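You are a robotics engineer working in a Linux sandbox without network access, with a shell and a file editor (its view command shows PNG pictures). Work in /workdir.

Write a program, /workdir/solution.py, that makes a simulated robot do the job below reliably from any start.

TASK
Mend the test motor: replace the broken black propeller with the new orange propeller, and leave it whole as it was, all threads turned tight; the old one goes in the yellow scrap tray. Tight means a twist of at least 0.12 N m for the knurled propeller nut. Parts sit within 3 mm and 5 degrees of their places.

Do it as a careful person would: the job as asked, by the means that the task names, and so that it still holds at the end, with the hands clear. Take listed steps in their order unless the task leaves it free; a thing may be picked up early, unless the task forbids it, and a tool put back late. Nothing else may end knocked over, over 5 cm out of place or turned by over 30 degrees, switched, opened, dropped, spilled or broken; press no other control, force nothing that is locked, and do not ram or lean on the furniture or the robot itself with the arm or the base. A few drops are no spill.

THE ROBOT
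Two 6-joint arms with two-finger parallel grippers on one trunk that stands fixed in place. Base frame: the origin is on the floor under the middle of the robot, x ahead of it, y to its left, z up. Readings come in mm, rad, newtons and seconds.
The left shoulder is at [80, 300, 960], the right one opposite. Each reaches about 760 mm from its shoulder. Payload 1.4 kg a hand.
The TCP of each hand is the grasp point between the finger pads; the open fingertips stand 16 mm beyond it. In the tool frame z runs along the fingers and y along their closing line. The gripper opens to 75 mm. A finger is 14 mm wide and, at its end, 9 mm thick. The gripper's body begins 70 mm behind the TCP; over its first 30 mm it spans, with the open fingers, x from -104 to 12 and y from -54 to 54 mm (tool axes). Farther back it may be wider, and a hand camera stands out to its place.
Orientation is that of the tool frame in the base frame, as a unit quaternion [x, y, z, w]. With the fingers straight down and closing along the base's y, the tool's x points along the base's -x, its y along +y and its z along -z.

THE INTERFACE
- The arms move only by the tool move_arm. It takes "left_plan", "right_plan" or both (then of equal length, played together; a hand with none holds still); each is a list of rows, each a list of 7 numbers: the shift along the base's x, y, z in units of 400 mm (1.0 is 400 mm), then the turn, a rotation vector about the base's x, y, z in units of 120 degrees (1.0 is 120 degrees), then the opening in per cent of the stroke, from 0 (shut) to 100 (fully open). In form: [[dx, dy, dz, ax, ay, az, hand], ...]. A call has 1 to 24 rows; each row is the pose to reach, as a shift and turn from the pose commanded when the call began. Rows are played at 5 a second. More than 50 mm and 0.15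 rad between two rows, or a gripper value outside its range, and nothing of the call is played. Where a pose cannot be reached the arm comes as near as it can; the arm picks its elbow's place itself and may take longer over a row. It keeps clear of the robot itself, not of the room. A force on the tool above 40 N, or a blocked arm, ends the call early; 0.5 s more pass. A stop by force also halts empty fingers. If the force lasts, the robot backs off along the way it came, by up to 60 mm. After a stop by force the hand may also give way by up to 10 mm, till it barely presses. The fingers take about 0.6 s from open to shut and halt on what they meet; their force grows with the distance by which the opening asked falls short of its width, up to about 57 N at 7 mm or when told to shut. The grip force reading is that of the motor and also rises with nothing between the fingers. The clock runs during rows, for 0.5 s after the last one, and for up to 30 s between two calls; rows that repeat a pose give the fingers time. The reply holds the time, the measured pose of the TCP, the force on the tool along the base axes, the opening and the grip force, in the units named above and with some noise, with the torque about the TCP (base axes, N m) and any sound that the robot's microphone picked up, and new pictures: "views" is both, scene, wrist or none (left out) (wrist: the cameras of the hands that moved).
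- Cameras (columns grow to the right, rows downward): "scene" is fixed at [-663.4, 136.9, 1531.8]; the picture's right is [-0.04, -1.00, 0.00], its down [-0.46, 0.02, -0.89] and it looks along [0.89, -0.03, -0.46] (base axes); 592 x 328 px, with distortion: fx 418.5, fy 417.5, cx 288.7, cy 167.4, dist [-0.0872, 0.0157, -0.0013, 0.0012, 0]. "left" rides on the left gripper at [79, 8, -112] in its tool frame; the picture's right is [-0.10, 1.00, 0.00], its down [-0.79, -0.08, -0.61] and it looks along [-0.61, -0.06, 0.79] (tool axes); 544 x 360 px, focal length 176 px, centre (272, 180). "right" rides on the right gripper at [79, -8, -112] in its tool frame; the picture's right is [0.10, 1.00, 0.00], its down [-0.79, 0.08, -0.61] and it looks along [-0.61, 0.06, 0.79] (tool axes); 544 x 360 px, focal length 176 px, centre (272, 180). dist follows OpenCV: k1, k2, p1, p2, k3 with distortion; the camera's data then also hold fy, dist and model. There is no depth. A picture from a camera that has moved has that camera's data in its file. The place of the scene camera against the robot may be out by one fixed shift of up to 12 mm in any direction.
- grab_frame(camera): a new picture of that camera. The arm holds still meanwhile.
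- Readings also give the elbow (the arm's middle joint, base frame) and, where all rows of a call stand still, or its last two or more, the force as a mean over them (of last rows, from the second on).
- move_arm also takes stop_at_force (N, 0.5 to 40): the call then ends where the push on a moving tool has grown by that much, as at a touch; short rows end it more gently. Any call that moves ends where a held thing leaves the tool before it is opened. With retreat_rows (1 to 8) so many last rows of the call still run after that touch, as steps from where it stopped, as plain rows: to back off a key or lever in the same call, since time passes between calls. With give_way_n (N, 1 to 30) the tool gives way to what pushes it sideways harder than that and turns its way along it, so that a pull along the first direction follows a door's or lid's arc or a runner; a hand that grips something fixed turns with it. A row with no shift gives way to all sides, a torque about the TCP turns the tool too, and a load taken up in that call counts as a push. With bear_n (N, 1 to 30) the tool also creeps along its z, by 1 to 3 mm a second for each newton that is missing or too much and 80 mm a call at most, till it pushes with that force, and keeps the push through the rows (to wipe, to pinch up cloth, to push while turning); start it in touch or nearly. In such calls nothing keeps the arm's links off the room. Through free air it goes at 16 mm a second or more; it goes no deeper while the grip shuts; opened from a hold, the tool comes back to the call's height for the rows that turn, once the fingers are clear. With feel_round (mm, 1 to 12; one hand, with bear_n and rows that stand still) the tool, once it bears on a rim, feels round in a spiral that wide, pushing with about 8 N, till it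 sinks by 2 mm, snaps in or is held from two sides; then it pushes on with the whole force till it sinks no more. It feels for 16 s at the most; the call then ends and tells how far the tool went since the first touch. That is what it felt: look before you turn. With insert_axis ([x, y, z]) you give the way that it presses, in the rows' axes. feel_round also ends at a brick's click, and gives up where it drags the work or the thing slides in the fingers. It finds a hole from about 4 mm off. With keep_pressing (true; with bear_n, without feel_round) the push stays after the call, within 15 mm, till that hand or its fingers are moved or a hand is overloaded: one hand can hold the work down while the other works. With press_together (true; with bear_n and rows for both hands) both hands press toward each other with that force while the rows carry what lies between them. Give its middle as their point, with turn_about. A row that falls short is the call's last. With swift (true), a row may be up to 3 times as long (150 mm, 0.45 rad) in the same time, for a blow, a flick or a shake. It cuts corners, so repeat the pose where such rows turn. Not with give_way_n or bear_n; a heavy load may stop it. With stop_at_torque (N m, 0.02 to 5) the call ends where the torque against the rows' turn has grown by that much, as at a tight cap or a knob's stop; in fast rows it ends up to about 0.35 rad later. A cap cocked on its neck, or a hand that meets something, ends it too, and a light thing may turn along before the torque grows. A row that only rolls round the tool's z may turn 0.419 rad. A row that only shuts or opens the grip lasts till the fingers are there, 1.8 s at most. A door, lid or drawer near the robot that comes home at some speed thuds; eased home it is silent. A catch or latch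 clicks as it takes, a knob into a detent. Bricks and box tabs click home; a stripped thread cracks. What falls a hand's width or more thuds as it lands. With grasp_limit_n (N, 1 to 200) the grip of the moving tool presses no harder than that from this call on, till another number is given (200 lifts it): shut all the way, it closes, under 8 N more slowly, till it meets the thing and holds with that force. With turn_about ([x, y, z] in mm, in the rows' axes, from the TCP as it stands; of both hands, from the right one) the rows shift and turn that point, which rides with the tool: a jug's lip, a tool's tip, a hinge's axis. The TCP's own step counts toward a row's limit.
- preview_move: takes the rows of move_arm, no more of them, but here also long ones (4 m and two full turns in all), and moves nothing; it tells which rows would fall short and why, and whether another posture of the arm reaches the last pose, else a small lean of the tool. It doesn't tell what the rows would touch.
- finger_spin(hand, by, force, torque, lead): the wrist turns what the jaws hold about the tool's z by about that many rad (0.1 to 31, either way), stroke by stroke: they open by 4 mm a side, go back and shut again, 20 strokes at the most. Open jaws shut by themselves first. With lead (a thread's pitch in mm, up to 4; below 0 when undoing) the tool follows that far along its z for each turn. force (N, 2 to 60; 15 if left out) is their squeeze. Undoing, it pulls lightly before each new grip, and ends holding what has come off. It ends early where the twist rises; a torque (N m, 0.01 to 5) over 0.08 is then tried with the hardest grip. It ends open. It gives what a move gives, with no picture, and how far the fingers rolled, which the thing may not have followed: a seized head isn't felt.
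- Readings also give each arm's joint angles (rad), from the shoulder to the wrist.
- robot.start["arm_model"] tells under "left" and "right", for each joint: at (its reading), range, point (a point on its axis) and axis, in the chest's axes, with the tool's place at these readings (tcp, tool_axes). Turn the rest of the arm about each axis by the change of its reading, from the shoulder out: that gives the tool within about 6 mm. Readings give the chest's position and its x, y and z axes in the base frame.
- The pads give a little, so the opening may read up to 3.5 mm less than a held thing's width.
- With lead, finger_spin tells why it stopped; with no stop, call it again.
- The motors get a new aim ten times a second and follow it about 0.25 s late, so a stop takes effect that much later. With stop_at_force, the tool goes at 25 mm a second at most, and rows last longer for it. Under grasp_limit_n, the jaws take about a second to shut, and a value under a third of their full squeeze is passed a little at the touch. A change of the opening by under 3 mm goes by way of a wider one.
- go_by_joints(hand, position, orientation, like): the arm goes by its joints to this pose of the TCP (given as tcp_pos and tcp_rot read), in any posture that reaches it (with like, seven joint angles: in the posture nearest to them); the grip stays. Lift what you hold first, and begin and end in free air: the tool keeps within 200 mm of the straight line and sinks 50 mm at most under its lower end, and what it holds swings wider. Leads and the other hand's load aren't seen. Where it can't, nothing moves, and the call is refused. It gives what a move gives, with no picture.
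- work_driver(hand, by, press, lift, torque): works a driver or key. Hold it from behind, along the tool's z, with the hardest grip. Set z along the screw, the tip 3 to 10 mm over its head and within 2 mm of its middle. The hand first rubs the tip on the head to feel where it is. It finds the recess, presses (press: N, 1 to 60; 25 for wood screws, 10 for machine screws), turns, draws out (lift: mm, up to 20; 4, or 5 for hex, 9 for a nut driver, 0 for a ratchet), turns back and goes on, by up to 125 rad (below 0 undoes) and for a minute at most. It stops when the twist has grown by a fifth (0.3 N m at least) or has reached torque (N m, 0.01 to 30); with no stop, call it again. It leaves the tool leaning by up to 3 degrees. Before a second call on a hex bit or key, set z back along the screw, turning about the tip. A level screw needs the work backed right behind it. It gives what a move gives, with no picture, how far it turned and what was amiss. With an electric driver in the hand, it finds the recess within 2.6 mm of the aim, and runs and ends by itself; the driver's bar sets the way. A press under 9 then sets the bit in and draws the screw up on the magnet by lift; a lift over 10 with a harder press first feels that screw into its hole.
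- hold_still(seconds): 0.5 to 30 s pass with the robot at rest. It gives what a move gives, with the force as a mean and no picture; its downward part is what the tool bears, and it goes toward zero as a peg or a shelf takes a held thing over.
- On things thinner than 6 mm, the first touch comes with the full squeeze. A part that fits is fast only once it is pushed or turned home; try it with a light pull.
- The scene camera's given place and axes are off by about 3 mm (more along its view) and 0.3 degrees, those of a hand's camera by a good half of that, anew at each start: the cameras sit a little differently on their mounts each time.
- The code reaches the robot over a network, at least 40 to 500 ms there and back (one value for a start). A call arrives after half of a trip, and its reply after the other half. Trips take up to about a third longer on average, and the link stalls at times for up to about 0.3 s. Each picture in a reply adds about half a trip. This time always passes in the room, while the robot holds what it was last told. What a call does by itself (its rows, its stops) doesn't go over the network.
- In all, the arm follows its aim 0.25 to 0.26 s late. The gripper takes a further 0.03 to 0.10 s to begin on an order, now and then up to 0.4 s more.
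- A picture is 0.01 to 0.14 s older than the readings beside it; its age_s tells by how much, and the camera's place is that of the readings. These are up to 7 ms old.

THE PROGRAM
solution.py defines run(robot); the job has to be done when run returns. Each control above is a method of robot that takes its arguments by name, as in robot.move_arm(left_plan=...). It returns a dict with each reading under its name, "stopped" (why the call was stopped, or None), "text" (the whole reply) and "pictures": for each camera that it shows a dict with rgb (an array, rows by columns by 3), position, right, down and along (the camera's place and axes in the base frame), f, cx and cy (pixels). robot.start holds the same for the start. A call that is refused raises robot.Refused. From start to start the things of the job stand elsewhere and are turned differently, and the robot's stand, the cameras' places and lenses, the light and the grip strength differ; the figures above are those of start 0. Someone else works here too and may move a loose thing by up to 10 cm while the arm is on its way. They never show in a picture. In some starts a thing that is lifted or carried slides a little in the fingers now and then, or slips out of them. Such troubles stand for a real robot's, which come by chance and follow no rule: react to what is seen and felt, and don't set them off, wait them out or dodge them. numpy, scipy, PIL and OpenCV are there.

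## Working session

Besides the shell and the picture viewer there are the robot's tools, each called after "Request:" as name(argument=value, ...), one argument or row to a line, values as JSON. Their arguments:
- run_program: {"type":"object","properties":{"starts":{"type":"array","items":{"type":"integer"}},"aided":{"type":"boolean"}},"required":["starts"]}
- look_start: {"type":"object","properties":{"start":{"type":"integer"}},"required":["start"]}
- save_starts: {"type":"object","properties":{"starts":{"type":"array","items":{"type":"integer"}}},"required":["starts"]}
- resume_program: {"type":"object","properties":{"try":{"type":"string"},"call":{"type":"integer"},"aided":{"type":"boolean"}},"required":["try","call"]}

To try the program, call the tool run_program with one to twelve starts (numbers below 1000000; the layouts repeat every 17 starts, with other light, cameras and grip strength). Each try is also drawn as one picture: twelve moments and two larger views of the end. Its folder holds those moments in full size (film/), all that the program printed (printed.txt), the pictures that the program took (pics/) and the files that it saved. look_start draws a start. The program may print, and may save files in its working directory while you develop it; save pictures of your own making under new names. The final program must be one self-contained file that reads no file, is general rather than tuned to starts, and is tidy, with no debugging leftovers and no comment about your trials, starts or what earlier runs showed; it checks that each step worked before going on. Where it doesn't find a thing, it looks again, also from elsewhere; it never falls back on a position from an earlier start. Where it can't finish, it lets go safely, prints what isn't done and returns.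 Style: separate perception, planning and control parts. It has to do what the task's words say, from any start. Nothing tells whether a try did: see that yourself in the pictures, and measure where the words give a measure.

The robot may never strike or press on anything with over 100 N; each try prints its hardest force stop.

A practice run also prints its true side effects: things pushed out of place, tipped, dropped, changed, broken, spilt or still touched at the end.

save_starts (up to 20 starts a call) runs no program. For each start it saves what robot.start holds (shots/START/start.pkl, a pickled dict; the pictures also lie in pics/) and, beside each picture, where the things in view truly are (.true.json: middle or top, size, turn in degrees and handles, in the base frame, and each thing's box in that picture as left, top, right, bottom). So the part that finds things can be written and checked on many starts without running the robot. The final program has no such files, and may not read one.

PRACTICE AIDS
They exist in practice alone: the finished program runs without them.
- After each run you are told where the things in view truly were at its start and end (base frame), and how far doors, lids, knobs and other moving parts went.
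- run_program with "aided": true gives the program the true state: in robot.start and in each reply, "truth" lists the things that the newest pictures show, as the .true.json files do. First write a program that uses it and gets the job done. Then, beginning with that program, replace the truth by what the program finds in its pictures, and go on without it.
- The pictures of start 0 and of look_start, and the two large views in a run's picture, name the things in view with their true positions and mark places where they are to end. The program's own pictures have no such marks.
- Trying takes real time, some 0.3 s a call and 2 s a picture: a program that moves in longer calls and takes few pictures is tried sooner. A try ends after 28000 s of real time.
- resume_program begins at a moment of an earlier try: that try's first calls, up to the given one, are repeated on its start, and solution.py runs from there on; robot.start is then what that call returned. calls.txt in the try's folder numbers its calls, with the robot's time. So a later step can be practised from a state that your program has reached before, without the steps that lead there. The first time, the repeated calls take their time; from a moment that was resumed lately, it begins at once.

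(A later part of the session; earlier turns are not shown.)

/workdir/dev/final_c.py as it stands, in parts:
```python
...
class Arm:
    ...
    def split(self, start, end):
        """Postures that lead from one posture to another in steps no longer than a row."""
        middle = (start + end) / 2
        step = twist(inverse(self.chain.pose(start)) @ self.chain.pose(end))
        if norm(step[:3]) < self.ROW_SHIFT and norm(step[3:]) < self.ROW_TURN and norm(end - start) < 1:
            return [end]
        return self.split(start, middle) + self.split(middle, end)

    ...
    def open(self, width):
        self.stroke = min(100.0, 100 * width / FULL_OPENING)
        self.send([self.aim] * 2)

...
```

Request:
run_program(
  starts=[134,135,136,137,138,139,140,141,142,143,144,145],
  aided=false,
)

```text
start 134: the program ran to its end; ended at 1057 s after 551 calls; force stops 0; side effects: none; picture: runs/050_start134/film.png
truly, at the start (base frame, mm): orange propeller middle [439.0, -284.0, 771.0], turned -93.0 degrees; red nose cone middle [400.0, -160.0, 871.0], turned -90.0 degrees; broken black propeller middle [400.0, -150.0, 843.0], turned -90.0 degrees; scrap tray top [450.0, 50.0, 744.0], turned -90.0 degrees; propeller holder middle [439.0, -284.0, 759.0], turned -93.0 degrees; yellow servo middle [505.0, -440.0, 763.0], turned -93.0 degrees; green servo middle [505.0, -500.0, 763.0], turned -88.0 degrees; yellow scrap tray middle [450.0, 50.0, 755.0], turned -90.0 degrees; plywood deck middle [375.0, -570.0, 781.0], turned -90.0 degrees; white servo horn middle [590.0, -500.0, 757.0], turned -90.0 degrees; red servo middle [505.0, -560.0, 763.0], turned -86.0 degrees; horn holder middle [590.0, -500.0, 748.0], turned -90.0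 degrees; white servo horn middle [590.0, -555.0, 757.0], turned -90.0 degrees; propeller leaflet middle [707.0, -92.0, 873.0], turned -90.0 degrees; black clamp strap middle [545.0, -660.0, 747.0], turned -87.0 degrees; radio deck leaflet middle [734.0, -570.0, 873.0], turned -90.0 degrees
truly, at the end (base frame, mm): orange propeller middle [400.0, -161.0, 843.0], turned 90.0 degrees; red nose cone middle [400.0, -160.0, 871.0], turned -92.0 degrees; broken black propeller middle [451.0, 49.0, 749.0], turned 180.0 degrees; scrap tray top [450.0, 50.0, 744.0], turned -90.0 degrees; propeller holder middle [439.0, -283.0, 759.0], turned -93.0 degrees; yellow servo middle [505.0, -440.0, 763.0], turned -93.0 degrees; green servo middle [505.0, -500.0, 763.0], turned -88.0 degrees; plywood deck middle [375.0, -570.0, 781.0], turned -90.0 degrees; white servo horn middle [590.0, -445.0, 757.0], turned -90.0 degrees; red servo middle [505.0, -560.0, 763.0], turned -86.0 degrees; white servo horn middle [590.0, -500.0, 757.0], turned -90.0 degrees; horn holder middle [590.0, -500.0, 748.0], turned -90.0 degrees; white servo horn middle [590.0, -555.0, 757.0], turned -90.0 degrees; yellow scrap tray middle [450.0, 50.0, 755.0], turned -90.0 degrees; propeller leaflet middle [707.0, -92.0, 873.0], turned -90.0 degrees
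The motor is mended.

start 135: the program ran to its end; ended at 1205 s after 561 calls; force stops 0; side effects: none; picture: runs/050_start135/film.png
truly, at the start (base frame, mm): orange propeller middle [544.0, -213.0, 771.0], turned -105.0 degrees; red nose cone middle [450.0, -160.0, 871.0], turned -90.0 degrees; broken black propeller middle [450.0, -150.0, 843.0], turned -90.0 degrees; scrap tray top [500.0, 50.0, 744.0], turned -90.0 degrees; propeller holder middle [544.0, -213.0, 759.0], turned -105.0 degrees; yellow servo middle [555.0, -440.0, 763.0], turned -93.0 degrees; green servo middle [555.0, -500.0, 763.0], turned -88.0 degrees; plywood deck middle [425.0, -570.0, 781.0], turned -90.0 degrees; yellow scrap tray middle [500.0, 50.0, 755.0], turned -90.0 degrees; white servo horn middle [640.0, -445.0, 757.0], turned -90.0 degrees; red servo middle [555.0, -560.0, 763.0], turned -86.0 degrees; horn holder middle [640.0, -500.0, 748.0], turned -90.0 degrees; white servo horn middle [640.0, -555.0, 757.0], turned -90.0 degrees; propeller leaflet middle [772.0, -85.0, 873.0], turned -92.0 degrees; black clamp strap middle [595.0, -660.0, 747.0], turned -87.0 degrees
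truly, at the end (base frame, mm): orange propeller middle [450.0, -161.0, 843.0], turned 91.0 degrees; red nose cone middle [450.0, -160.0, 871.0], turned -89.0 degrees; broken black propeller middle [480.0, 57.0, 749.0], turned 179.0 degrees; scrap tray top [498.0, 56.0, 744.0], turned -92.0 degrees; propeller holder middle [545.0, -213.0, 759.0], turned -105.0 degrees; yellow servo middle [555.0, -440.0, 763.0], turned -93.0 degrees; plywood deck middle [425.0, -570.0, 781.0], turned -90.0 degrees; green servo middle [555.0, -500.0, 763.0], turned -88.0 degrees; white servo horn middle [640.0, -445.0, 757.0], turned -90.0 degrees; red servo middle [555.0, -560.0, 763.0], turned -86.0 degrees; horn holder middle [640.0, -500.0, 748.0], turned -90.0 degrees
The motor is mended.

start 136: the program ran to its end; ended at 1028 s after 542 calls; force stops 0; side effects: none; picture: runs/050_start136/film.png
truly, at the start (base frame, mm): orange propeller middle [584.0, 179.0, 771.0], turned -38.0 degrees; red nose cone middle [396.0, 170.0, 871.0], turned -45.0 degrees; broken black propeller middle [389.0, 176.0, 843.0], turned -45.0 degrees; yellow scrap tray middle [283.0, 354.0, 755.0], turned -45.0 degrees; propeller leaflet middle [584.0, 440.0, 873.0], turned -48.0 degrees; propeller holder middle [584.0, 179.0, 759.0], turned -38.0 degrees; plywood deck middle [668.0, -138.0, 781.0], turned -45.0 degrees; blue radio battery middle [767.0, -286.0, 752.0], turned -40.0 degrees; yellow servo middle [668.0, 46.0, 763.0], turned -48.0 degrees; white servo horn middle [732.0, 103.0, 757.0], turned -45.0 degrees; grey receiver middle [817.0, -237.0, 752.0], turned -49.0 degrees
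truly, at the end (base frame, mm): orange propeller middle [396.0, 170.0, 843.0], turned -45.0 degrees; red nose cone middle [396.0, 170.0, 871.0], turned -7.0 degrees; broken black propeller middle [282.0, 354.0, 749.0], turned 45.0 degrees; yellow scrap tray middle [283.0, 354.0, 755.0], turned -45.0 degrees; propeller leaflet middle [584.0, 440.0, 873.0], turned -48.0 degrees; propeller holder middle [581.0, 179.0, 759.0], turned -38.0 degrees
Mishap: the arm was stopped (stopped in row 1 (left hand): the held thing left the tool; the commanded pose is now the measured one).
Mishap: the arm was stopped (stopped in row 9 (left hand): the held thing left the tool; the commanded pose is now the measured one).
The motor is mended.

start 137: the program ran to its end; ended at 1710 s after 783 calls; force stops 0; side effects: none; picture: runs/050_start137/film.png
truly, at the start (base frame, mm): orange propeller middle [588.0, -147.0, 771.0], turned -104.0 degrees; red nose cone middle [450.0, -60.0, 871.0], turned -90.0 degrees; broken black propeller middle [450.0, -50.0, 843.0], turned -90.0 degrees; scrap tray top [500.0, 150.0, 744.0], turned -90.0 degrees; yellow servo middle [555.0, -340.0, 763.0], turned -93.0 degrees; plywood deck middle [425.0, -470.0, 781.0], turned -90.0 degrees; yellow scrap tray middle [500.0, 150.0, 755.0], turned -90.0 degrees; red servo middle [555.0, -460.0, 763.0], turned -86.0 degrees; white servo horn middle [640.0, -345.0, 757.0], turned -90.0 degrees; propeller holder middle [588.0, -147.0, 759.0], turned -104.0 degrees; white servo horn middle [640.0, -400.0, 757.0], turned -90.0 degrees; horn holder middle [640.0, -400.0, 748.0], turned -90.0 degrees; black clamp strap middle [595.0, -560.0, 747.0], turned -87.0 degrees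; blue radio battery middle [390.0, -645.0, 752.0], turned -85.0 degrees; grey receiver middle [460.0, -645.0, 752.0], turned -94.0 degrees; radio deck leaflet middle [784.0, -470.0, 873.0], turned -90.0 degrees
truly, at the end (base frame, mm): orange propeller middle [450.0, -61.0, 843.0], turned -90.0 degrees; red nose cone middle [450.0, -60.0, 871.0], turned -75.0 degrees; broken black propeller middle [483.0, 158.0, 749.0], turned 180.0 degrees; scrap tray top [500.0, 150.0, 744.0], turned -90.0 degrees; plywood deck middle [425.0, -470.0, 781.0], turned -90.0 degrees; yellow servo middle [555.0, -340.0, 763.0], turned -93.0 degrees; green servo middle [555.0, -400.0, 763.0], turned -88.0 degrees; red servo middle [555.0, -460.0, 763.0], turned -86.0 degrees; propeller holder middle [587.0, -147.0, 759.0], turned -104.0 degrees; white servo horn middle [640.0, -345.0, 757.0], turned -90.0 degrees; yellow scrap tray middle [500.0, 150.0, 755.0], turned -90.0 degrees; white servo horn middle [640.0, -400.0, 757.0], turned -90.0 degrees; horn holder middle [640.0, -400.0, 748.0], turned -90.0 degrees; white servo horn middle [640.0, -455.0, 757.0], turned -90.0 degrees; blue radio battery middle [390.0, -645.0, 752.0], turned -85.0 degrees; grey receiver middle [460.0, -645.0, 752.0], turned -94.0 degrees
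Mishap: the arm was stopped (stopped in row 8 (right hand): the held thing left the tool; the commanded pose is now the measured one).
Mishap: the nut's thread does not catch.
The motor is mended.

start 138: the program ran to its end; ended at 1142 s after 515 calls; force stops 0; side effects: none; picture: runs/050_start138/film.png
truly, at the start (base frame, mm): orange propeller middle [563.0, -184.0, 771.0], turned -86.0 degrees; red nose cone middle [450.0, -160.0, 871.0], turned -90.0 degrees; broken black propeller middle [450.0, -150.0, 843.0], turned -90.0 degrees; scrap tray top [500.0, 50.0, 744.0], turned -90.0 degrees; propeller holder middle [563.0, -184.0, 759.0], turned -86.0 degrees; yellow servo middle [555.0, -440.0, 763.0], turned -93.0 degrees; green servo middle [555.0, -500.0, 763.0], turned -88.0 degrees; plywood deck middle [425.0, -570.0, 781.0], turned -90.0 degrees; yellow scrap tray middle [500.0, 50.0, 755.0], turned -90.0 degrees; red servo middle [555.0, -560.0, 763.0], turned -86.0 degrees; horn holder middle [640.0, -500.0, 748.0], turned -90.0 degrees; white servo horn middle [640.0, -555.0, 757.0], turned -90.0 degrees; propeller leaflet middle [760.0, -86.0, 873.0], turned -89.0 degrees; black clamp strap middle [595.0, -660.0, 747.0], turned -87.0 degrees
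truly, at the end (base frame, mm): orange propeller middle [450.0, -160.0, 843.0], turned 90.0 degrees; red nose cone middle [450.0, -160.0, 871.0], turned -89.0 degrees; broken black propeller middle [501.0, 50.0, 749.0], turned -179.0 degrees; scrap tray top [500.0, 50.0, 744.0], turned -90.0 degrees; yellow servo middle [555.0, -440.0, 763.0], turned -93.0 degrees; propeller holder middle [563.0, -184.0, 759.0], turned -86.0 degrees; plywood deck middle [425.0, -570.0, 781.0], turned -90.0 degrees; green servo middle [555.0, -500.0, 763.0], turned -88.0 degrees; red servo middle [555.0, -560.0, 763.0], turned -86.0 degrees; horn holder middle [640.0, -500.0, 748.0], turned -90.0 degrees
The motor is mended.

start 139: the program ran to its end; ended at 1051 s after 527 calls; force stops 0; side effects: none; picture: runs/050_start139/film.png
truly, at the start (base frame, mm): orange propeller middle [584.0, -156.0, 771.0], turned -68.0 degrees; red nose cone middle [450.0, -160.0, 871.0], turned -90.0 degrees; broken black propeller middle [450.0, -150.0, 843.0], turned -90.0 degrees; scrap tray top [500.0, 50.0, 744.0], turned -90.0 degrees; propeller holder middle [584.0, -156.0, 759.0], turned -68.0 degrees; green servo middle [555.0, -500.0, 763.0], turned -88.0 degrees; plywood deck middle [425.0, -570.0, 781.0], turned -90.0 degrees; yellow scrap tray middle [500.0, 50.0, 755.0], turned -90.0 degrees; red servo middle [555.0, -560.0, 763.0], turned -86.0 degrees; horn holder middle [640.0, -500.0, 748.0], turned -90.0 degrees; white servo horn middle [640.0, -555.0, 757.0], turned -90.0 degrees; propeller leaflet middle [777.0, -97.0, 873.0], turned -88.0 degrees; black clamp strap middle [595.0, -660.0, 747.0], turned -87.0 degrees
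truly, at the end (base frame, mm): orange propeller middle [450.0, -160.0, 843.0], turned -90.0 degrees; red nose cone middle [450.0, -160.0, 871.0], turned -92.0 degrees; broken black propeller middle [502.0, 53.0, 749.0], turned -177.0 degrees; scrap tray top [500.0, 50.0, 744.0], turned -90.0 degrees; yellow servo middle [555.0, -440.0, 763.0], turned -93.0 degrees; plywood deck middle [425.0, -570.0, 781.0], turned -90.0 degrees; green servo middle [555.0, -500.0, 763.0], turned -88.0 degrees; propeller holder middle [584.0, -156.0, 759.0], turned -68.0 degrees; red servo middle [555.0, -560.0, 763.0], turned -86.0 degrees; horn holder middle [640.0, -500.0, 748.0], turned -90.0 degrees
The motor is mended.

start 140: the program ran to its end; ended at 1420 s after 657 calls; force stops 0; side effects: none; picture: runs/050_start140/film.png
truly, at the start (base frame, mm): orange propeller middle [536.0, -23.0, 771.0], turned -103.0 degrees; red nose cone middle [400.0, 40.0, 871.0], turned -90.0 degrees; broken black propeller middle [400.0, 50.0, 843.0], turned -90.0 degrees; scrap tray top [450.0, 250.0, 744.0], turned -90.0 degrees; plywood deck middle [375.0, -370.0, 781.0], turned -90.0 degrees; yellow scrap tray middle [450.0, 250.0, 755.0], turned -90.0 degrees; green servo middle [505.0, -300.0, 763.0], turned -88.0 degrees; yellow servo middle [505.0, -240.0, 763.0], turned -93.0 degrees; red servo middle [505.0, -360.0, 763.0], turned -86.0 degrees; white servo horn middle [590.0, -300.0, 757.0], turned -90.0 degrees; white servo horn middle [590.0, -245.0, 757.0], turned -90.0 degrees; white servo horn middle [590.0, -355.0, 757.0], turned -90.0 degrees; horn holder middle [590.0, -300.0, 748.0], turned -90.0 degrees; black clamp strap middle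 [545.0, -460.0, 747.0], turned -87.0 degrees; grey receiver middle [410.0, -545.0, 752.0], turned -94.0 degrees; blue radio battery middle [340.0, -545.0, 752.0], turned -85.0 degrees
truly, at the end (base frame, mm): orange propeller middle [400.0, 40.0, 843.0], turned 90.0 degrees; red nose cone middle [400.0, 40.0, 871.0], turned -14.0 degrees; broken black propeller middle [449.0, 251.0, 749.0], turned -1.0 degrees; scrap tray top [450.0, 250.0, 744.0], turned -90.0 degrees; plywood deck middle [375.0, -370.0, 781.0], turned -90.0 degrees; blue radio battery middle [340.0, -545.0, 752.0], turned -85.0 degrees; grey receiver middle [410.0, -545.0, 752.0], turned -94.0 degrees; yellow scrap tray middle [450.0, 250.0, 755.0], turned -90.0 degrees; red servo middle [505.0, -360.0, 763.0], turned -86.0 degrees; green servo middle [505.0, -300.0, 763.0], turned -88.0 degrees; yellow servo middle [505.0, -240.0, 763.0], turned -93.0 degrees; black clamp strap middle [545.0, -460.0, 747.0], turned -87.0 degrees; white servo horn middle [590.0, -355.0, 757.0], turned -90.0 degrees; white servo horn middle [590.0, -300.0, 757.0], turned -90.0 degrees; horn holder middle [590.0, -300.0, 748.0], turned -90.0 degrees; white servo horn middle [590.0, -245.0, 757.0], turned -90.0 degrees
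Mishap: the arm was stopped (stopped in row 9 (left hand): the held thing left the tool; the commanded pose is now the measured one).
Mishap: the nut is nowhere to be seen.
The motor is mended.

start 141: the program ran to its end; ended at 1184 s after 525 calls; force stops 0; side effects: none; picture: runs/050_start141/film.png
truly, at the start (base frame, mm): orange propeller middle [602.0, -167.0, 771.0], turned -74.0 degrees; red nose cone middle [450.0, -110.0, 871.0], turned -90.0 degrees; broken black propeller middle [450.0, -100.0, 843.0], turned -90.0 degrees; scrap tray top [500.0, 100.0, 744.0], turned -90.0 degrees; yellow servo middle [555.0, -390.0, 763.0], turned -93.0 degrees; green servo middle [555.0, -450.0, 763.0], turned -88.0 degrees; plywood deck middle [425.0, -520.0, 781.0], turned -90.0 degrees; yellow scrap tray middle [500.0, 100.0, 755.0], turned -90.0 degrees; propeller holder middle [602.0, -167.0, 759.0], turned -74.0 degrees; red servo middle [555.0, -510.0, 763.0], turned -86.0 degrees; white servo horn middle [640.0, -395.0, 757.0], turned -90.0 degrees; horn holder middle [640.0, -450.0, 748.0], turned -90.0 degrees; black clamp strap middle [595.0, -610.0, 747.0], turned -87.0 degrees; grey receiver middle [460.0, -695.0, 752.0], turned -94.0 degrees; radio deck leaflet middle [784.0, -520.0, 873.0], turned -90.0 degrees; propeller leaflet middle [773.0, -57.0, 873.0], turned -87.0 degrees
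truly, at the end (base frame, mm): orange propeller middle [450.0, -110.0, 843.0], turned 90.0 degrees; red nose cone middle [450.0, -110.0, 871.0], turned -93.0 degrees; broken black propeller middle [481.0, 94.0, 749.0], turned -180.0 degrees; scrap tray top [500.0, 99.0, 744.0], turned -90.0 degrees; yellow servo middle [555.0, -390.0, 763.0], turned -93.0 degrees; plywood deck middle [425.0, -520.0, 781.0], turned -90.0 degrees; green servo middle [555.0, -450.0, 763.0], turned -88.0 degrees; red servo middle [555.0, -510.0, 763.0], turned -86.0 degrees; propeller holder middle [602.0, -167.0, 759.0], turned -74.0 degrees; white servo horn middle [640.0, -395.0, 757.0], turned -90.0 degrees; horn holder middle [640.0, -450.0, 748.0], turned -90.0 degrees; yellow scrap tray middle [500.0, 99.0, 755.0], turned -90.0 degrees
The motor is mended.

start 142: the program ran to its end; ended at 1222 s after 565 calls; force stops 0; side effects: none; picture: runs/050_start142/film.png
truly, at the start (base frame, mm): orange propeller middle [465.0, 208.0, 771.0], turned -78.0 degrees; red nose cone middle [361.0, 205.0, 871.0], turned -45.0 degrees; broken black propeller middle [354.0, 212.0, 843.0], turned -45.0 degrees; propeller holder middle [465.0, 208.0, 759.0], turned -78.0 degrees; propeller leaflet middle [535.0, 461.0, 873.0], turned -45.0 degrees; yellow scrap tray middle [247.0, 389.0, 755.0], turned -45.0 degrees; plywood deck middle [633.0, -103.0, 781.0], turned -45.0 degrees; yellow servo middle [633.0, 81.0, 763.0], turned -48.0 degrees; white servo horn middle [696.0, 138.0, 757.0], turned -45.0 degrees; blue radio battery middle [732.0, -251.0, 752.0], turned -40.0 degrees; green servo middle [675.0, 39.0, 763.0], turned -43.0 degrees; white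 servo horn middle [735.0, 99.0, 757.0], turned -45.0 degrees; horn holder middle [735.0, 99.0, 748.0], turned -45.0 degrees; grey receiver middle [781.0, -202.0, 752.0], turned -49.0 degrees
truly, at the end (base frame, mm): orange propeller middle [360.0, 205.0, 843.0], turned -45.0 degrees; red nose cone middle [361.0, 205.0, 871.0], turned -47.0 degrees; yellow scrap tray middle [247.0, 389.0, 755.0], turned -45.0 degrees; propeller holder middle [464.0, 209.0, 759.0], turned -78.0 degrees; propeller leaflet middle [535.0, 461.0, 873.0], turned -45.0 degrees; yellow servo middle [633.0, 81.0, 763.0], turned -48.0 degrees
Mishap: the arm was stopped (stopped in row 6 (left hand): the held thing left the tool; the commanded pose is now the measured one).
The motor is mended.

start 143: the program ran to its end; ended at 991 s after 494 calls; force stops 0; side effects: none; picture: runs/050_start143/film.png
truly, at the start (base frame, mm): orange propeller middle [483.0, -231.0, 771.0], turned -99.0 degrees; red nose cone middle [400.0, -110.0, 871.0], turned -90.0 degrees; broken black propeller middle [400.0, -100.0, 843.0], turned -90.0 degrees; scrap tray top [450.0, 100.0, 744.0], turned -90.0 degrees; propeller holder middle [483.0, -231.0, 759.0], turned -99.0 degrees; yellow servo middle [505.0, -390.0, 763.0], turned -93.0 degrees; green servo middle [505.0, -450.0, 763.0], turned -88.0 degrees; white servo horn middle [590.0, -395.0, 757.0], turned -90.0 degrees; yellow scrap tray middle [450.0, 100.0, 755.0], turned -90.0 degrees; plywood deck middle [375.0, -520.0, 781.0], turned -90.0 degrees; red servo middle [505.0, -510.0, 763.0], turned -86.0 degrees; horn holder middle [590.0, -450.0, 748.0], turned -90.0 degrees; white servo horn middle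 [590.0, -505.0, 757.0], turned -90.0 degrees; black clamp strap middle [545.0, -610.0, 747.0], turned -87.0 degrees; propeller leaflet middle [709.0, -52.0, 873.0], turned -88.0 degrees; radio deck leaflet middle [734.0, -520.0, 873.0], turned -90.0 degrees
truly, at the end (base frame, mm): orange propeller middle [400.0, -110.0, 843.0], turned 91.0 degrees; red nose cone middle [400.0, -110.0, 871.0], turned 171.0 degrees; broken black propeller middle [451.0, 98.0, 749.0], turned -180.0 degrees; scrap tray top [450.0, 99.0, 744.0], turned -90.0 degrees; propeller holder middle [483.0, -230.0, 759.0], turned -100.0 degrees; yellow servo middle [505.0, -390.0, 763.0], turned -93.0 degrees; green servo middle [505.0, -450.0, 763.0], turned -88.0 degrees; plywood deck middle [375.0, -520.0, 781.0], turned -90.0 degrees; white servo horn middle [590.0, -395.0, 757.0], turned -90.0 degrees; red servo middle [505.0, -510.0, 763.0], turned -86.0 degrees; horn holder middle [590.0, -450.0, 748.0], turned -90.0 degrees; yellow scrap tray middle [450.0, 99.0, 755.0], turned -90.0 degrees; black clamp strap middle [545.0, -610.0, 747.0], turned -87.0 degrees
Mishap: the arm was stopped (stopped in row 9 (right hand): the held thing left the tool; the commanded pose is now the measured one).
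The motor is mended.

start 144: the program ran to its end; ended at 1139 s after 513 calls; force stops 0; side effects: none; picture: runs/050_start144/film.png
truly, at the start (base frame, mm): orange propeller middle [501.0, -16.0, 771.0], turned -102.0 degrees; red nose cone middle [400.0, -60.0, 871.0], turned -90.0 degrees; broken black propeller middle [400.0, -50.0, 843.0], turned -90.0 degrees; scrap tray top [450.0, 150.0, 744.0], turned -90.0 degrees; yellow servo middle [505.0, -340.0, 763.0], turned -93.0 degrees; green servo middle [505.0, -400.0, 763.0], turned -88.0 degrees; plywood deck middle [375.0, -470.0, 781.0], turned -90.0 degrees; yellow scrap tray middle [450.0, 150.0, 755.0], turned -90.0 degrees; red servo middle [505.0, -460.0, 763.0], turned -86.0 degrees; white servo horn middle [590.0, -345.0, 757.0], turned -90.0 degrees; horn holder middle [590.0, -400.0, 748.0], turned -90.0 degrees; black clamp strap middle [545.0, -560.0, 747.0], turned -87.0 degrees; propeller holder middle [501.0, -16.0, 759.0], turned -102.0 degrees; grey receiver middle [410.0, -645.0, 752.0], turned -94.0 degrees; blue radio battery middle [340.0, -645.0, 752.0], turned -85.0 degrees; radio deck leaflet middle [734.0, -470.0, 873.0], turned -90.0 degrees
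truly, at the end (base frame, mm): orange propeller middle [400.0, -60.0, 843.0], turned -90.0 degrees; red nose cone middle [400.0, -60.0, 871.0], turned -99.0 degrees; broken black propeller middle [434.0, 151.0, 749.0], turned -176.0 degrees; scrap tray top [450.0, 150.0, 744.0], turned -90.0 degrees; yellow servo middle [505.0, -340.0, 763.0], turned -93.0 degrees; plywood deck middle [375.0, -470.0, 781.0], turned -90.0 degrees; green servo middle [505.0, -400.0, 763.0], turned -88.0 degrees; red servo middle [505.0, -460.0, 763.0], turned -86.0 degrees; white servo horn middle [590.0, -345.0, 757.0], turned -90.0 degrees; white servo horn middle [590.0, -400.0, 757.0], turned -90.0 degrees; horn holder middle [590.0, -400.0, 748.0], turned -90.0 degrees; yellow scrap tray middle [450.0, 150.0, 755.0], turned -90.0 degrees; propeller holder middle [500.0, -18.0, 759.0], turned -102.0 degrees; black clamp strap middle [545.0, -560.0, 747.0], turned -87.0 degrees; blue radio battery middle [340.0, -645.0, 752.0], turned -85.0 degrees; grey receiver middle [410.0, -645.0, 752.0], turned -94.0 degrees
The motor is mended.

start 145: the program ran to its end; ended at 1094 s after 583 calls; force stops 0; side effects: none; picture: runs/050_start145/film.png
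truly, at the start (base frame, mm): orange propeller middle [553.0, -89.0, 771.0], turned -112.0 degrees; red nose cone middle [400.0, 40.0, 871.0], turned -90.0 degrees; broken black propeller middle [400.0, 50.0, 843.0], turned -90.0 degrees; scrap tray top [450.0, 250.0, 744.0], turned -90.0 degrees; plywood deck middle [375.0, -370.0, 781.0], turned -90.0 degrees; yellow scrap tray middle [450.0, 250.0, 755.0], turned -90.0 degrees; green servo middle [505.0, -300.0, 763.0], turned -88.0 degrees; red servo middle [505.0, -360.0, 763.0], turned -86.0 degrees; yellow servo middle [505.0, -240.0, 763.0], turned -93.0 degrees; white servo horn middle [590.0, -300.0, 757.0], turned -90.0 degrees; white servo horn middle [590.0, -355.0, 757.0], turned -90.0 degrees; white servo horn middle [590.0, -245.0, 757.0], turned -90.0 degrees; horn holder middle [590.0, -300.0, 748.0], turned -90.0 degrees; black clamp strap middle [545.0, -460.0, 747.0], turned -87.0 degrees; grey receiver middle [410.0, -545.0, 752.0], turned -94.0 degrees; blue radio battery middle [340.0, -545.0, 752.0], turned -85.0 degrees
truly, at the end (base frame, mm): orange propeller middle [400.0, 40.0, 843.0], turned 90.0 degrees; red nose cone middle [400.0, 40.0, 871.0], turned -91.0 degrees; broken black propeller middle [450.0, 251.0, 749.0], turned -1.0 degrees; scrap tray top [450.0, 250.0, 744.0], turned -90.0 degrees; plywood deck middle [375.0, -370.0, 781.0], turned -90.0 degrees; blue radio battery middle [340.0, -545.0, 752.0], turned -85.0 degrees; grey receiver middle [410.0, -545.0, 752.0], turned -94.0 degrees; yellow scrap tray middle [450.0, 250.0, 755.0], turned -90.0 degrees; red servo middle [505.0, -360.0, 763.0], turned -86.0 degrees; green servo middle [505.0, -300.0, 763.0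], turned -88.0 degrees; yellow servo middle [505.0, -240.0, 763.0], turned -93.0 degrees; black clamp strap middle [545.0, -460.0, 747.0], turned -87.0 degrees; white servo horn middle [590.0, -355.0, 757.0], turned -90.0 degrees; white servo horn middle [590.0, -300.0, 757.0], turned -90.0 degrees; horn holder middle [590.0, -300.0, 748.0], turned -90.0 degrees; white servo horn middle [590.0, -245.0, 757.0], turned -90.0 degrees
The motor is mended.
```

```bash
cd /workdir; cmp solution.py dev/final_c.py && echo "solution.py = final_c"; for s in 134 135 136 137 138 139 140 141 142 143 144 145; do cmp -s solution.py runs/050_start$s/solution.py && echo -n "same "; echo "$s: $(tr '\n' '|' < runs/050_start$s/printed.txt | cut -c1-260)"; done; ls runs/050_start142 runs/050_start142/film; tail -3 runs/050_start142/calls.txt
```

```text
solution.py = final_c
same 134: The motor is mended.|
same 135: The motor is mended.|
same 136: Mishap: the arm was stopped (stopped in row 1 (left hand): the held thing left the tool; the commanded pose is now the measured one).|Mishap: the arm was stopped (stopped in row 9 (left hand): the held thing left the tool; the commanded pose is now the measure
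same 137: Mishap: the arm was stopped (stopped in row 8 (right hand): the held thing left the tool; the commanded pose is now the measured one).|Mishap: the nut's thread does not catch.|The motor is mended.|
same 138: The motor is mended.|
same 139: The motor is mended.|
same 140: Mishap: the arm was stopped (stopped in row 9 (left hand): the held thing left the tool; the commanded pose is now the measured one).|Mishap: the nut is nowhere to be seen.|The motor is mended.|
same 141: The motor is mended.|
same 142: Mishap: the arm was stopped (stopped in row 6 (left hand): the held thing left the tool; the commanded pose is now the measured one).|The motor is mended.|
same 143: Mishap: the arm was stopped (stopped in row 9 (right hand): the held thing left the tool; the commanded pose is now the measured one).|The motor is mended.|
same 144: The motor is mended.|
same 145: The motor is mended.|
runs/050_start142:
calls.txt
film
film.png
pics
printed.txt
solution.py

runs/050_start142/film:
00_0s.png
01_42s.png
02_93s.png
03_135s.png
04_209s.png
05_294s.png
06_414s.png
07_573s.png
08_790s.png
09_924s.png
10_1084s.png
11_1222s.png
563 1217.8 s go_by_joints
564 1219.3 s move_arm
565 1222.1 s move_arm
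```

View /workdir/runs/050_start142/film.png

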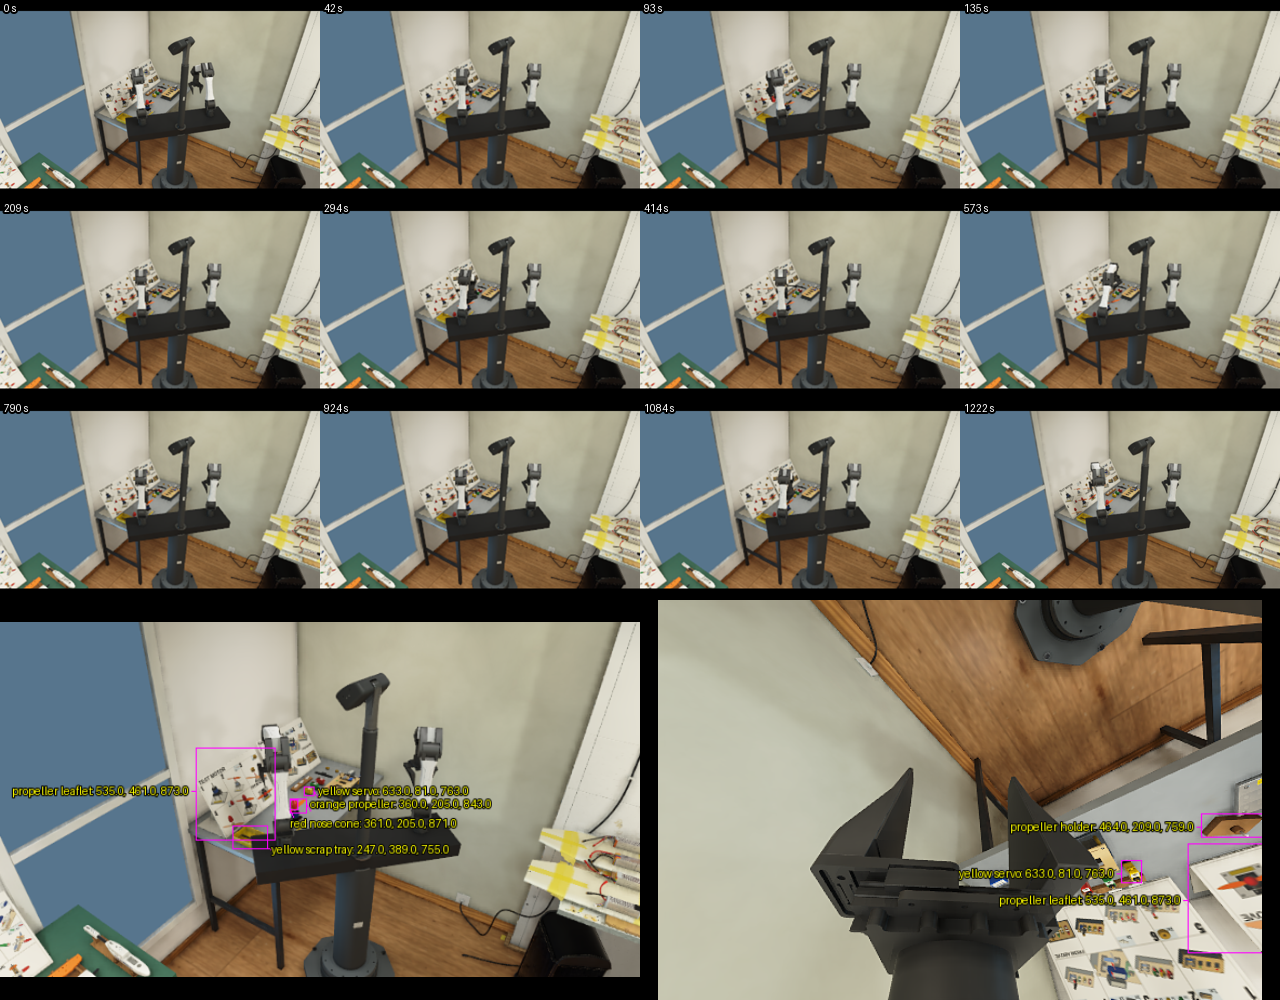

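```bash
cd /workdir; python - <<'E'
import glob,cv2,numpy as np
ims=[]
for s in range(134,146):
    f=sorted(glob.glob(f'runs/050_start{s}/pics/*.png')+glob.glob(f'runs/050_start{s}/pics/*.jpg'))[-1]
    im=cv2.resize(cv2.imread(f),(544,360));cv2.putText(im,f'{s} {f.split("/")[-1]}',(6,22),0,0.7,(0,255,0),2);ims.append(im)
cv2.imwrite('dev/end050.png',np.vstack([np.hstack(ims[i:i+3]) for i in range(0,12,3)]))
E
```

```text
(no output)
```

View /workdir/dev/end050.png

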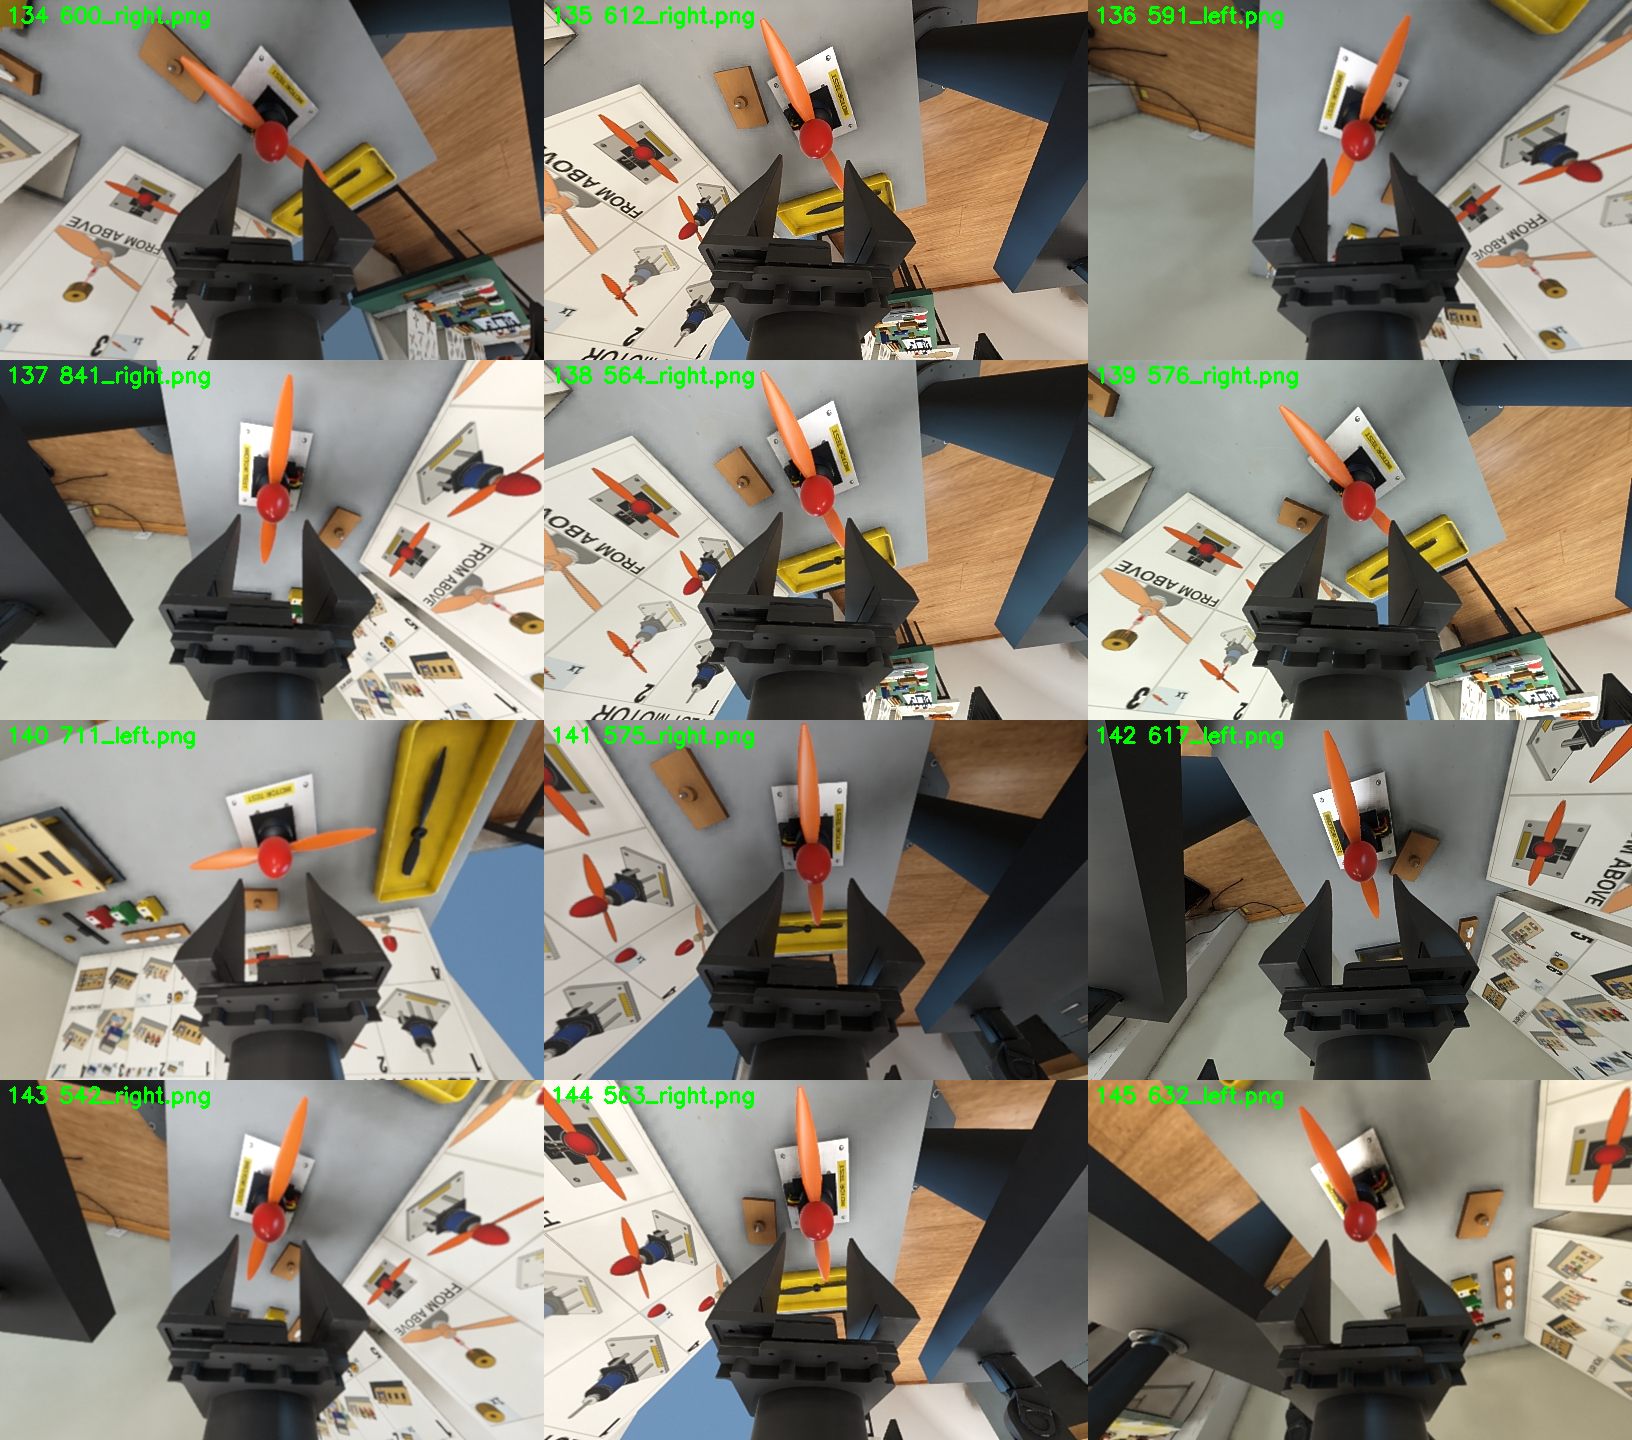

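```bash
cd /workdir; python - <<'E'
import glob,cv2,numpy as np
F=sorted(glob.glob('runs/050_start142/pics/*_left.png'))
keep=[]
for f in F:
    h=cv2.cvtColor(cv2.imread(f),cv2.COLOR_BGR2HSV)
    m=((h[...,0]>20)&(h[...,0]<34)&(h[...,1]>170)&(h[...,2]>90)).astype(np.uint8)
    n,_,st,_=cv2.connectedComponentsWithStats(m)
    if n>1 and st[1:,4].max()>3500: keep.append(f)
print([k.split('/')[-1][:3] for k in keep])
ims=[]
for f in keep[-6:]:
    im=cv2.resize(cv2.imread(f),(544,360));cv2.putText(im,f.split('/')[-1],(6,22),0,0.7,(0,255,0),2);ims.append(im)
while len(ims)<6: ims.append(np.zeros_like(ims[0]))
cv2.imwrite('dev/tray142.png',np.vstack([np.hstack(ims[i:i+3]) for i in (0,3)]))

ims=[]
for s in range(134,146):
    F=sorted(glob.glob(f'runs/050_start{s}/pics/*.png'))
    n=[int(f.split('/')[-1].split('_')[0]) for f in F]
    red=[]
    for f in F[-14:]:
        im=cv2.imread(f);h=cv2.cvtColor(im[110:230,220:330],cv2.COLOR_BGR2HSV)
        red.append((((h[...,0]<5)|(h[...,0]>172))&(h[...,1]>140)).sum())
    i=max(j for j in range(len(red)-4) if red[j]<40 )
    f=F[-14:][i];im=cv2.resize(cv2.imread(f)[40:280,152:392],(400,400));cv2.putText(im,f'{s} {f.split("/")[-1]}',(6,22),0,0.7,(0,255,0),2);ims.append(im)
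cv2.imwrite('dev/nut050.png',np.vstack([np.hstack(ims[i:i+4]) for i in (0,4,8)]))
E
for s in 136 137 140 142 143; do echo == $s; grep -n "go_by_joints" runs/050_start$s/calls.txt | tr '\n' ' '; echo; done
```

```text
['000', '022', '046', '056', '063', '065', '079', '092', '104', '116', '128', '139', '151', '162', '173', '185', '197', '206', '238', '240', '247', '367', '388', '390', '397', '400', '410', '421', '431', '442', '453', '466', '477', '488', '510', '531', '553', '574', '583', '588', '591', '601']
== 136
34:34 81.8 s go_by_joints 227:227 489.0 s go_by_joints 540:540 1024.9 s go_by_joints 
== 137
308:308 690.0 s go_by_joints 448:448 1004.1 s go_by_joints 781:781 1703.9 s go_by_joints 
== 140
34:34 90.2 s go_by_joints 277:277 674.7 s go_by_joints 655:655 1416.0 s go_by_joints 
== 142
314:314 709.1 s go_by_joints 563:563 1217.8 s go_by_joints 
== 143
33:33 84.3 s go_by_joints 492:492 985.6 s go_by_joints Traceback (most recent call last):
  File "<stdin>", line 24, in <module>
ValueError: max() iterable argument is empty
```

View /workdir/dev/tray142.png

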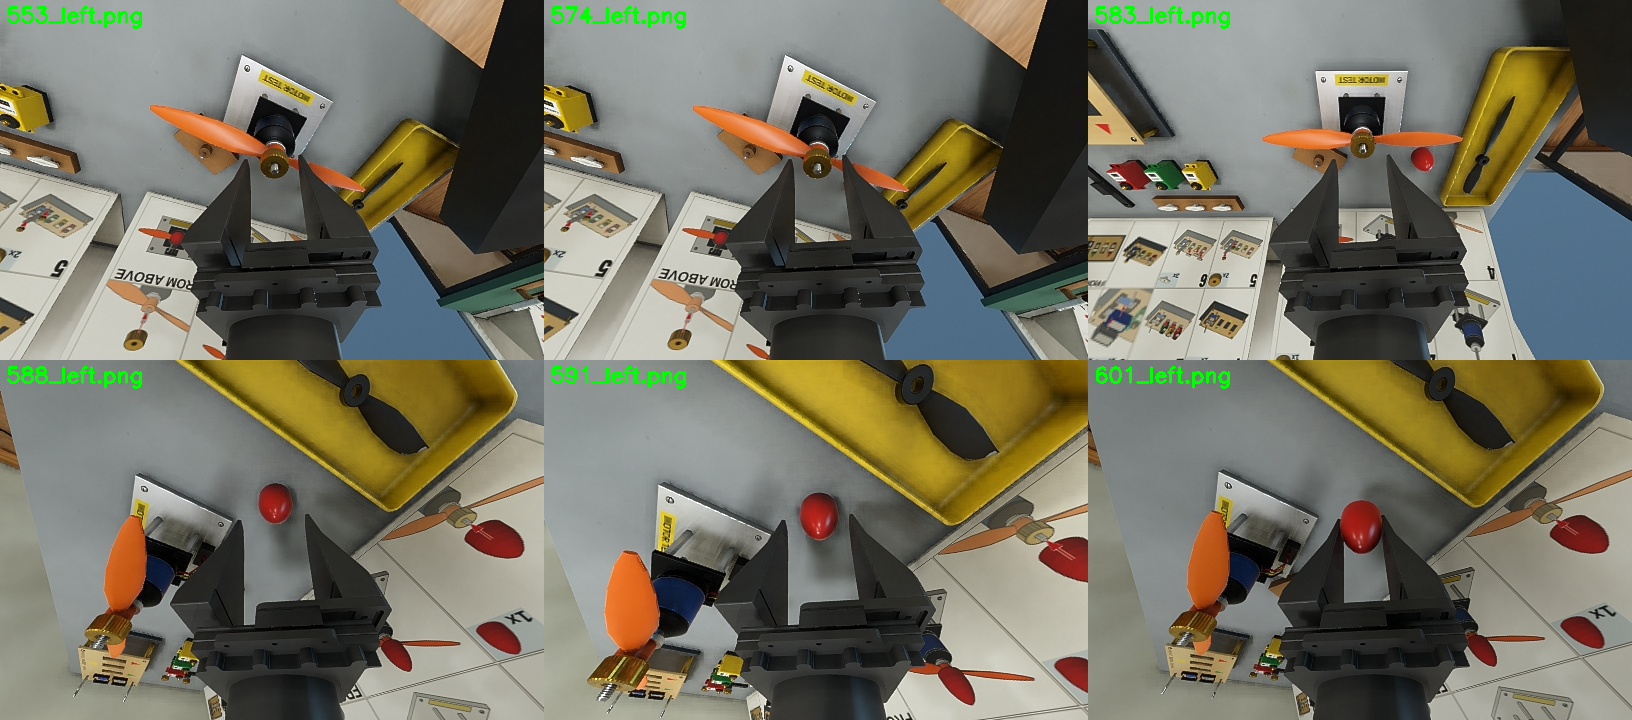

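View /workdir/dev/nut050.png

```text
The path /workdir/dev/nut050.png does not exist. Please provide a valid path.
```

```bash
cd /workdir; python - <<'E'
import glob,cv2,numpy as np
num=lambda f:int(f.split('/')[-1].split('_')[0])
ims=[]
for s in range(134,146):
    F=sorted(glob.glob(f'runs/050_start{s}/pics/*.png'))
    def brass(f):
        h=cv2.cvtColor(cv2.imread(f)[115:175,245:300],cv2.COLOR_BGR2HSV)
        return ((h[...,0]>15)&(h[...,0]<28)&(h[...,1]>110)).sum()
    f=[f for f in F if brass(f)>120][-1]
    im=cv2.resize(cv2.imread(f)[50:230,182:362],(330,330));cv2.putText(im,f'{s} {f.split("/")[-1]}',(6,22),0,0.6,(0,255,0),2);ims.append(im)
cv2.imwrite('dev/nut050.png',np.vstack([np.hstack(ims[i:i+4]) for i in (0,4,8)]))
rows=[]
for s,call in ((136,34),(136,227),(137,308),(140,34),(142,314),(143,33)):
    F=sorted(glob.glob(f'runs/050_start{s}/pics/*.png'));N=len(open(f'runs/050_start{s}/calls.txt').readlines())
    at=call+ (8 if call<60 else round((num(F[-1])+5-N)*call/N)+3)
    i=max(j for j,f in enumerate(F) if num(f)<=at)
    row=[]
    for f in F[i-2:i+3]:
        im=cv2.resize(cv2.imread(f),(326,216));cv2.putText(im,f'{s} {num(f)}',(6,20),0,0.6,(0,255,0),2);row.append(im)
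    rows.append(np.hstack(row))
cv2.imwrite('dev/slip050.png',np.vstack(rows))
E
```

```text
(no output)
```

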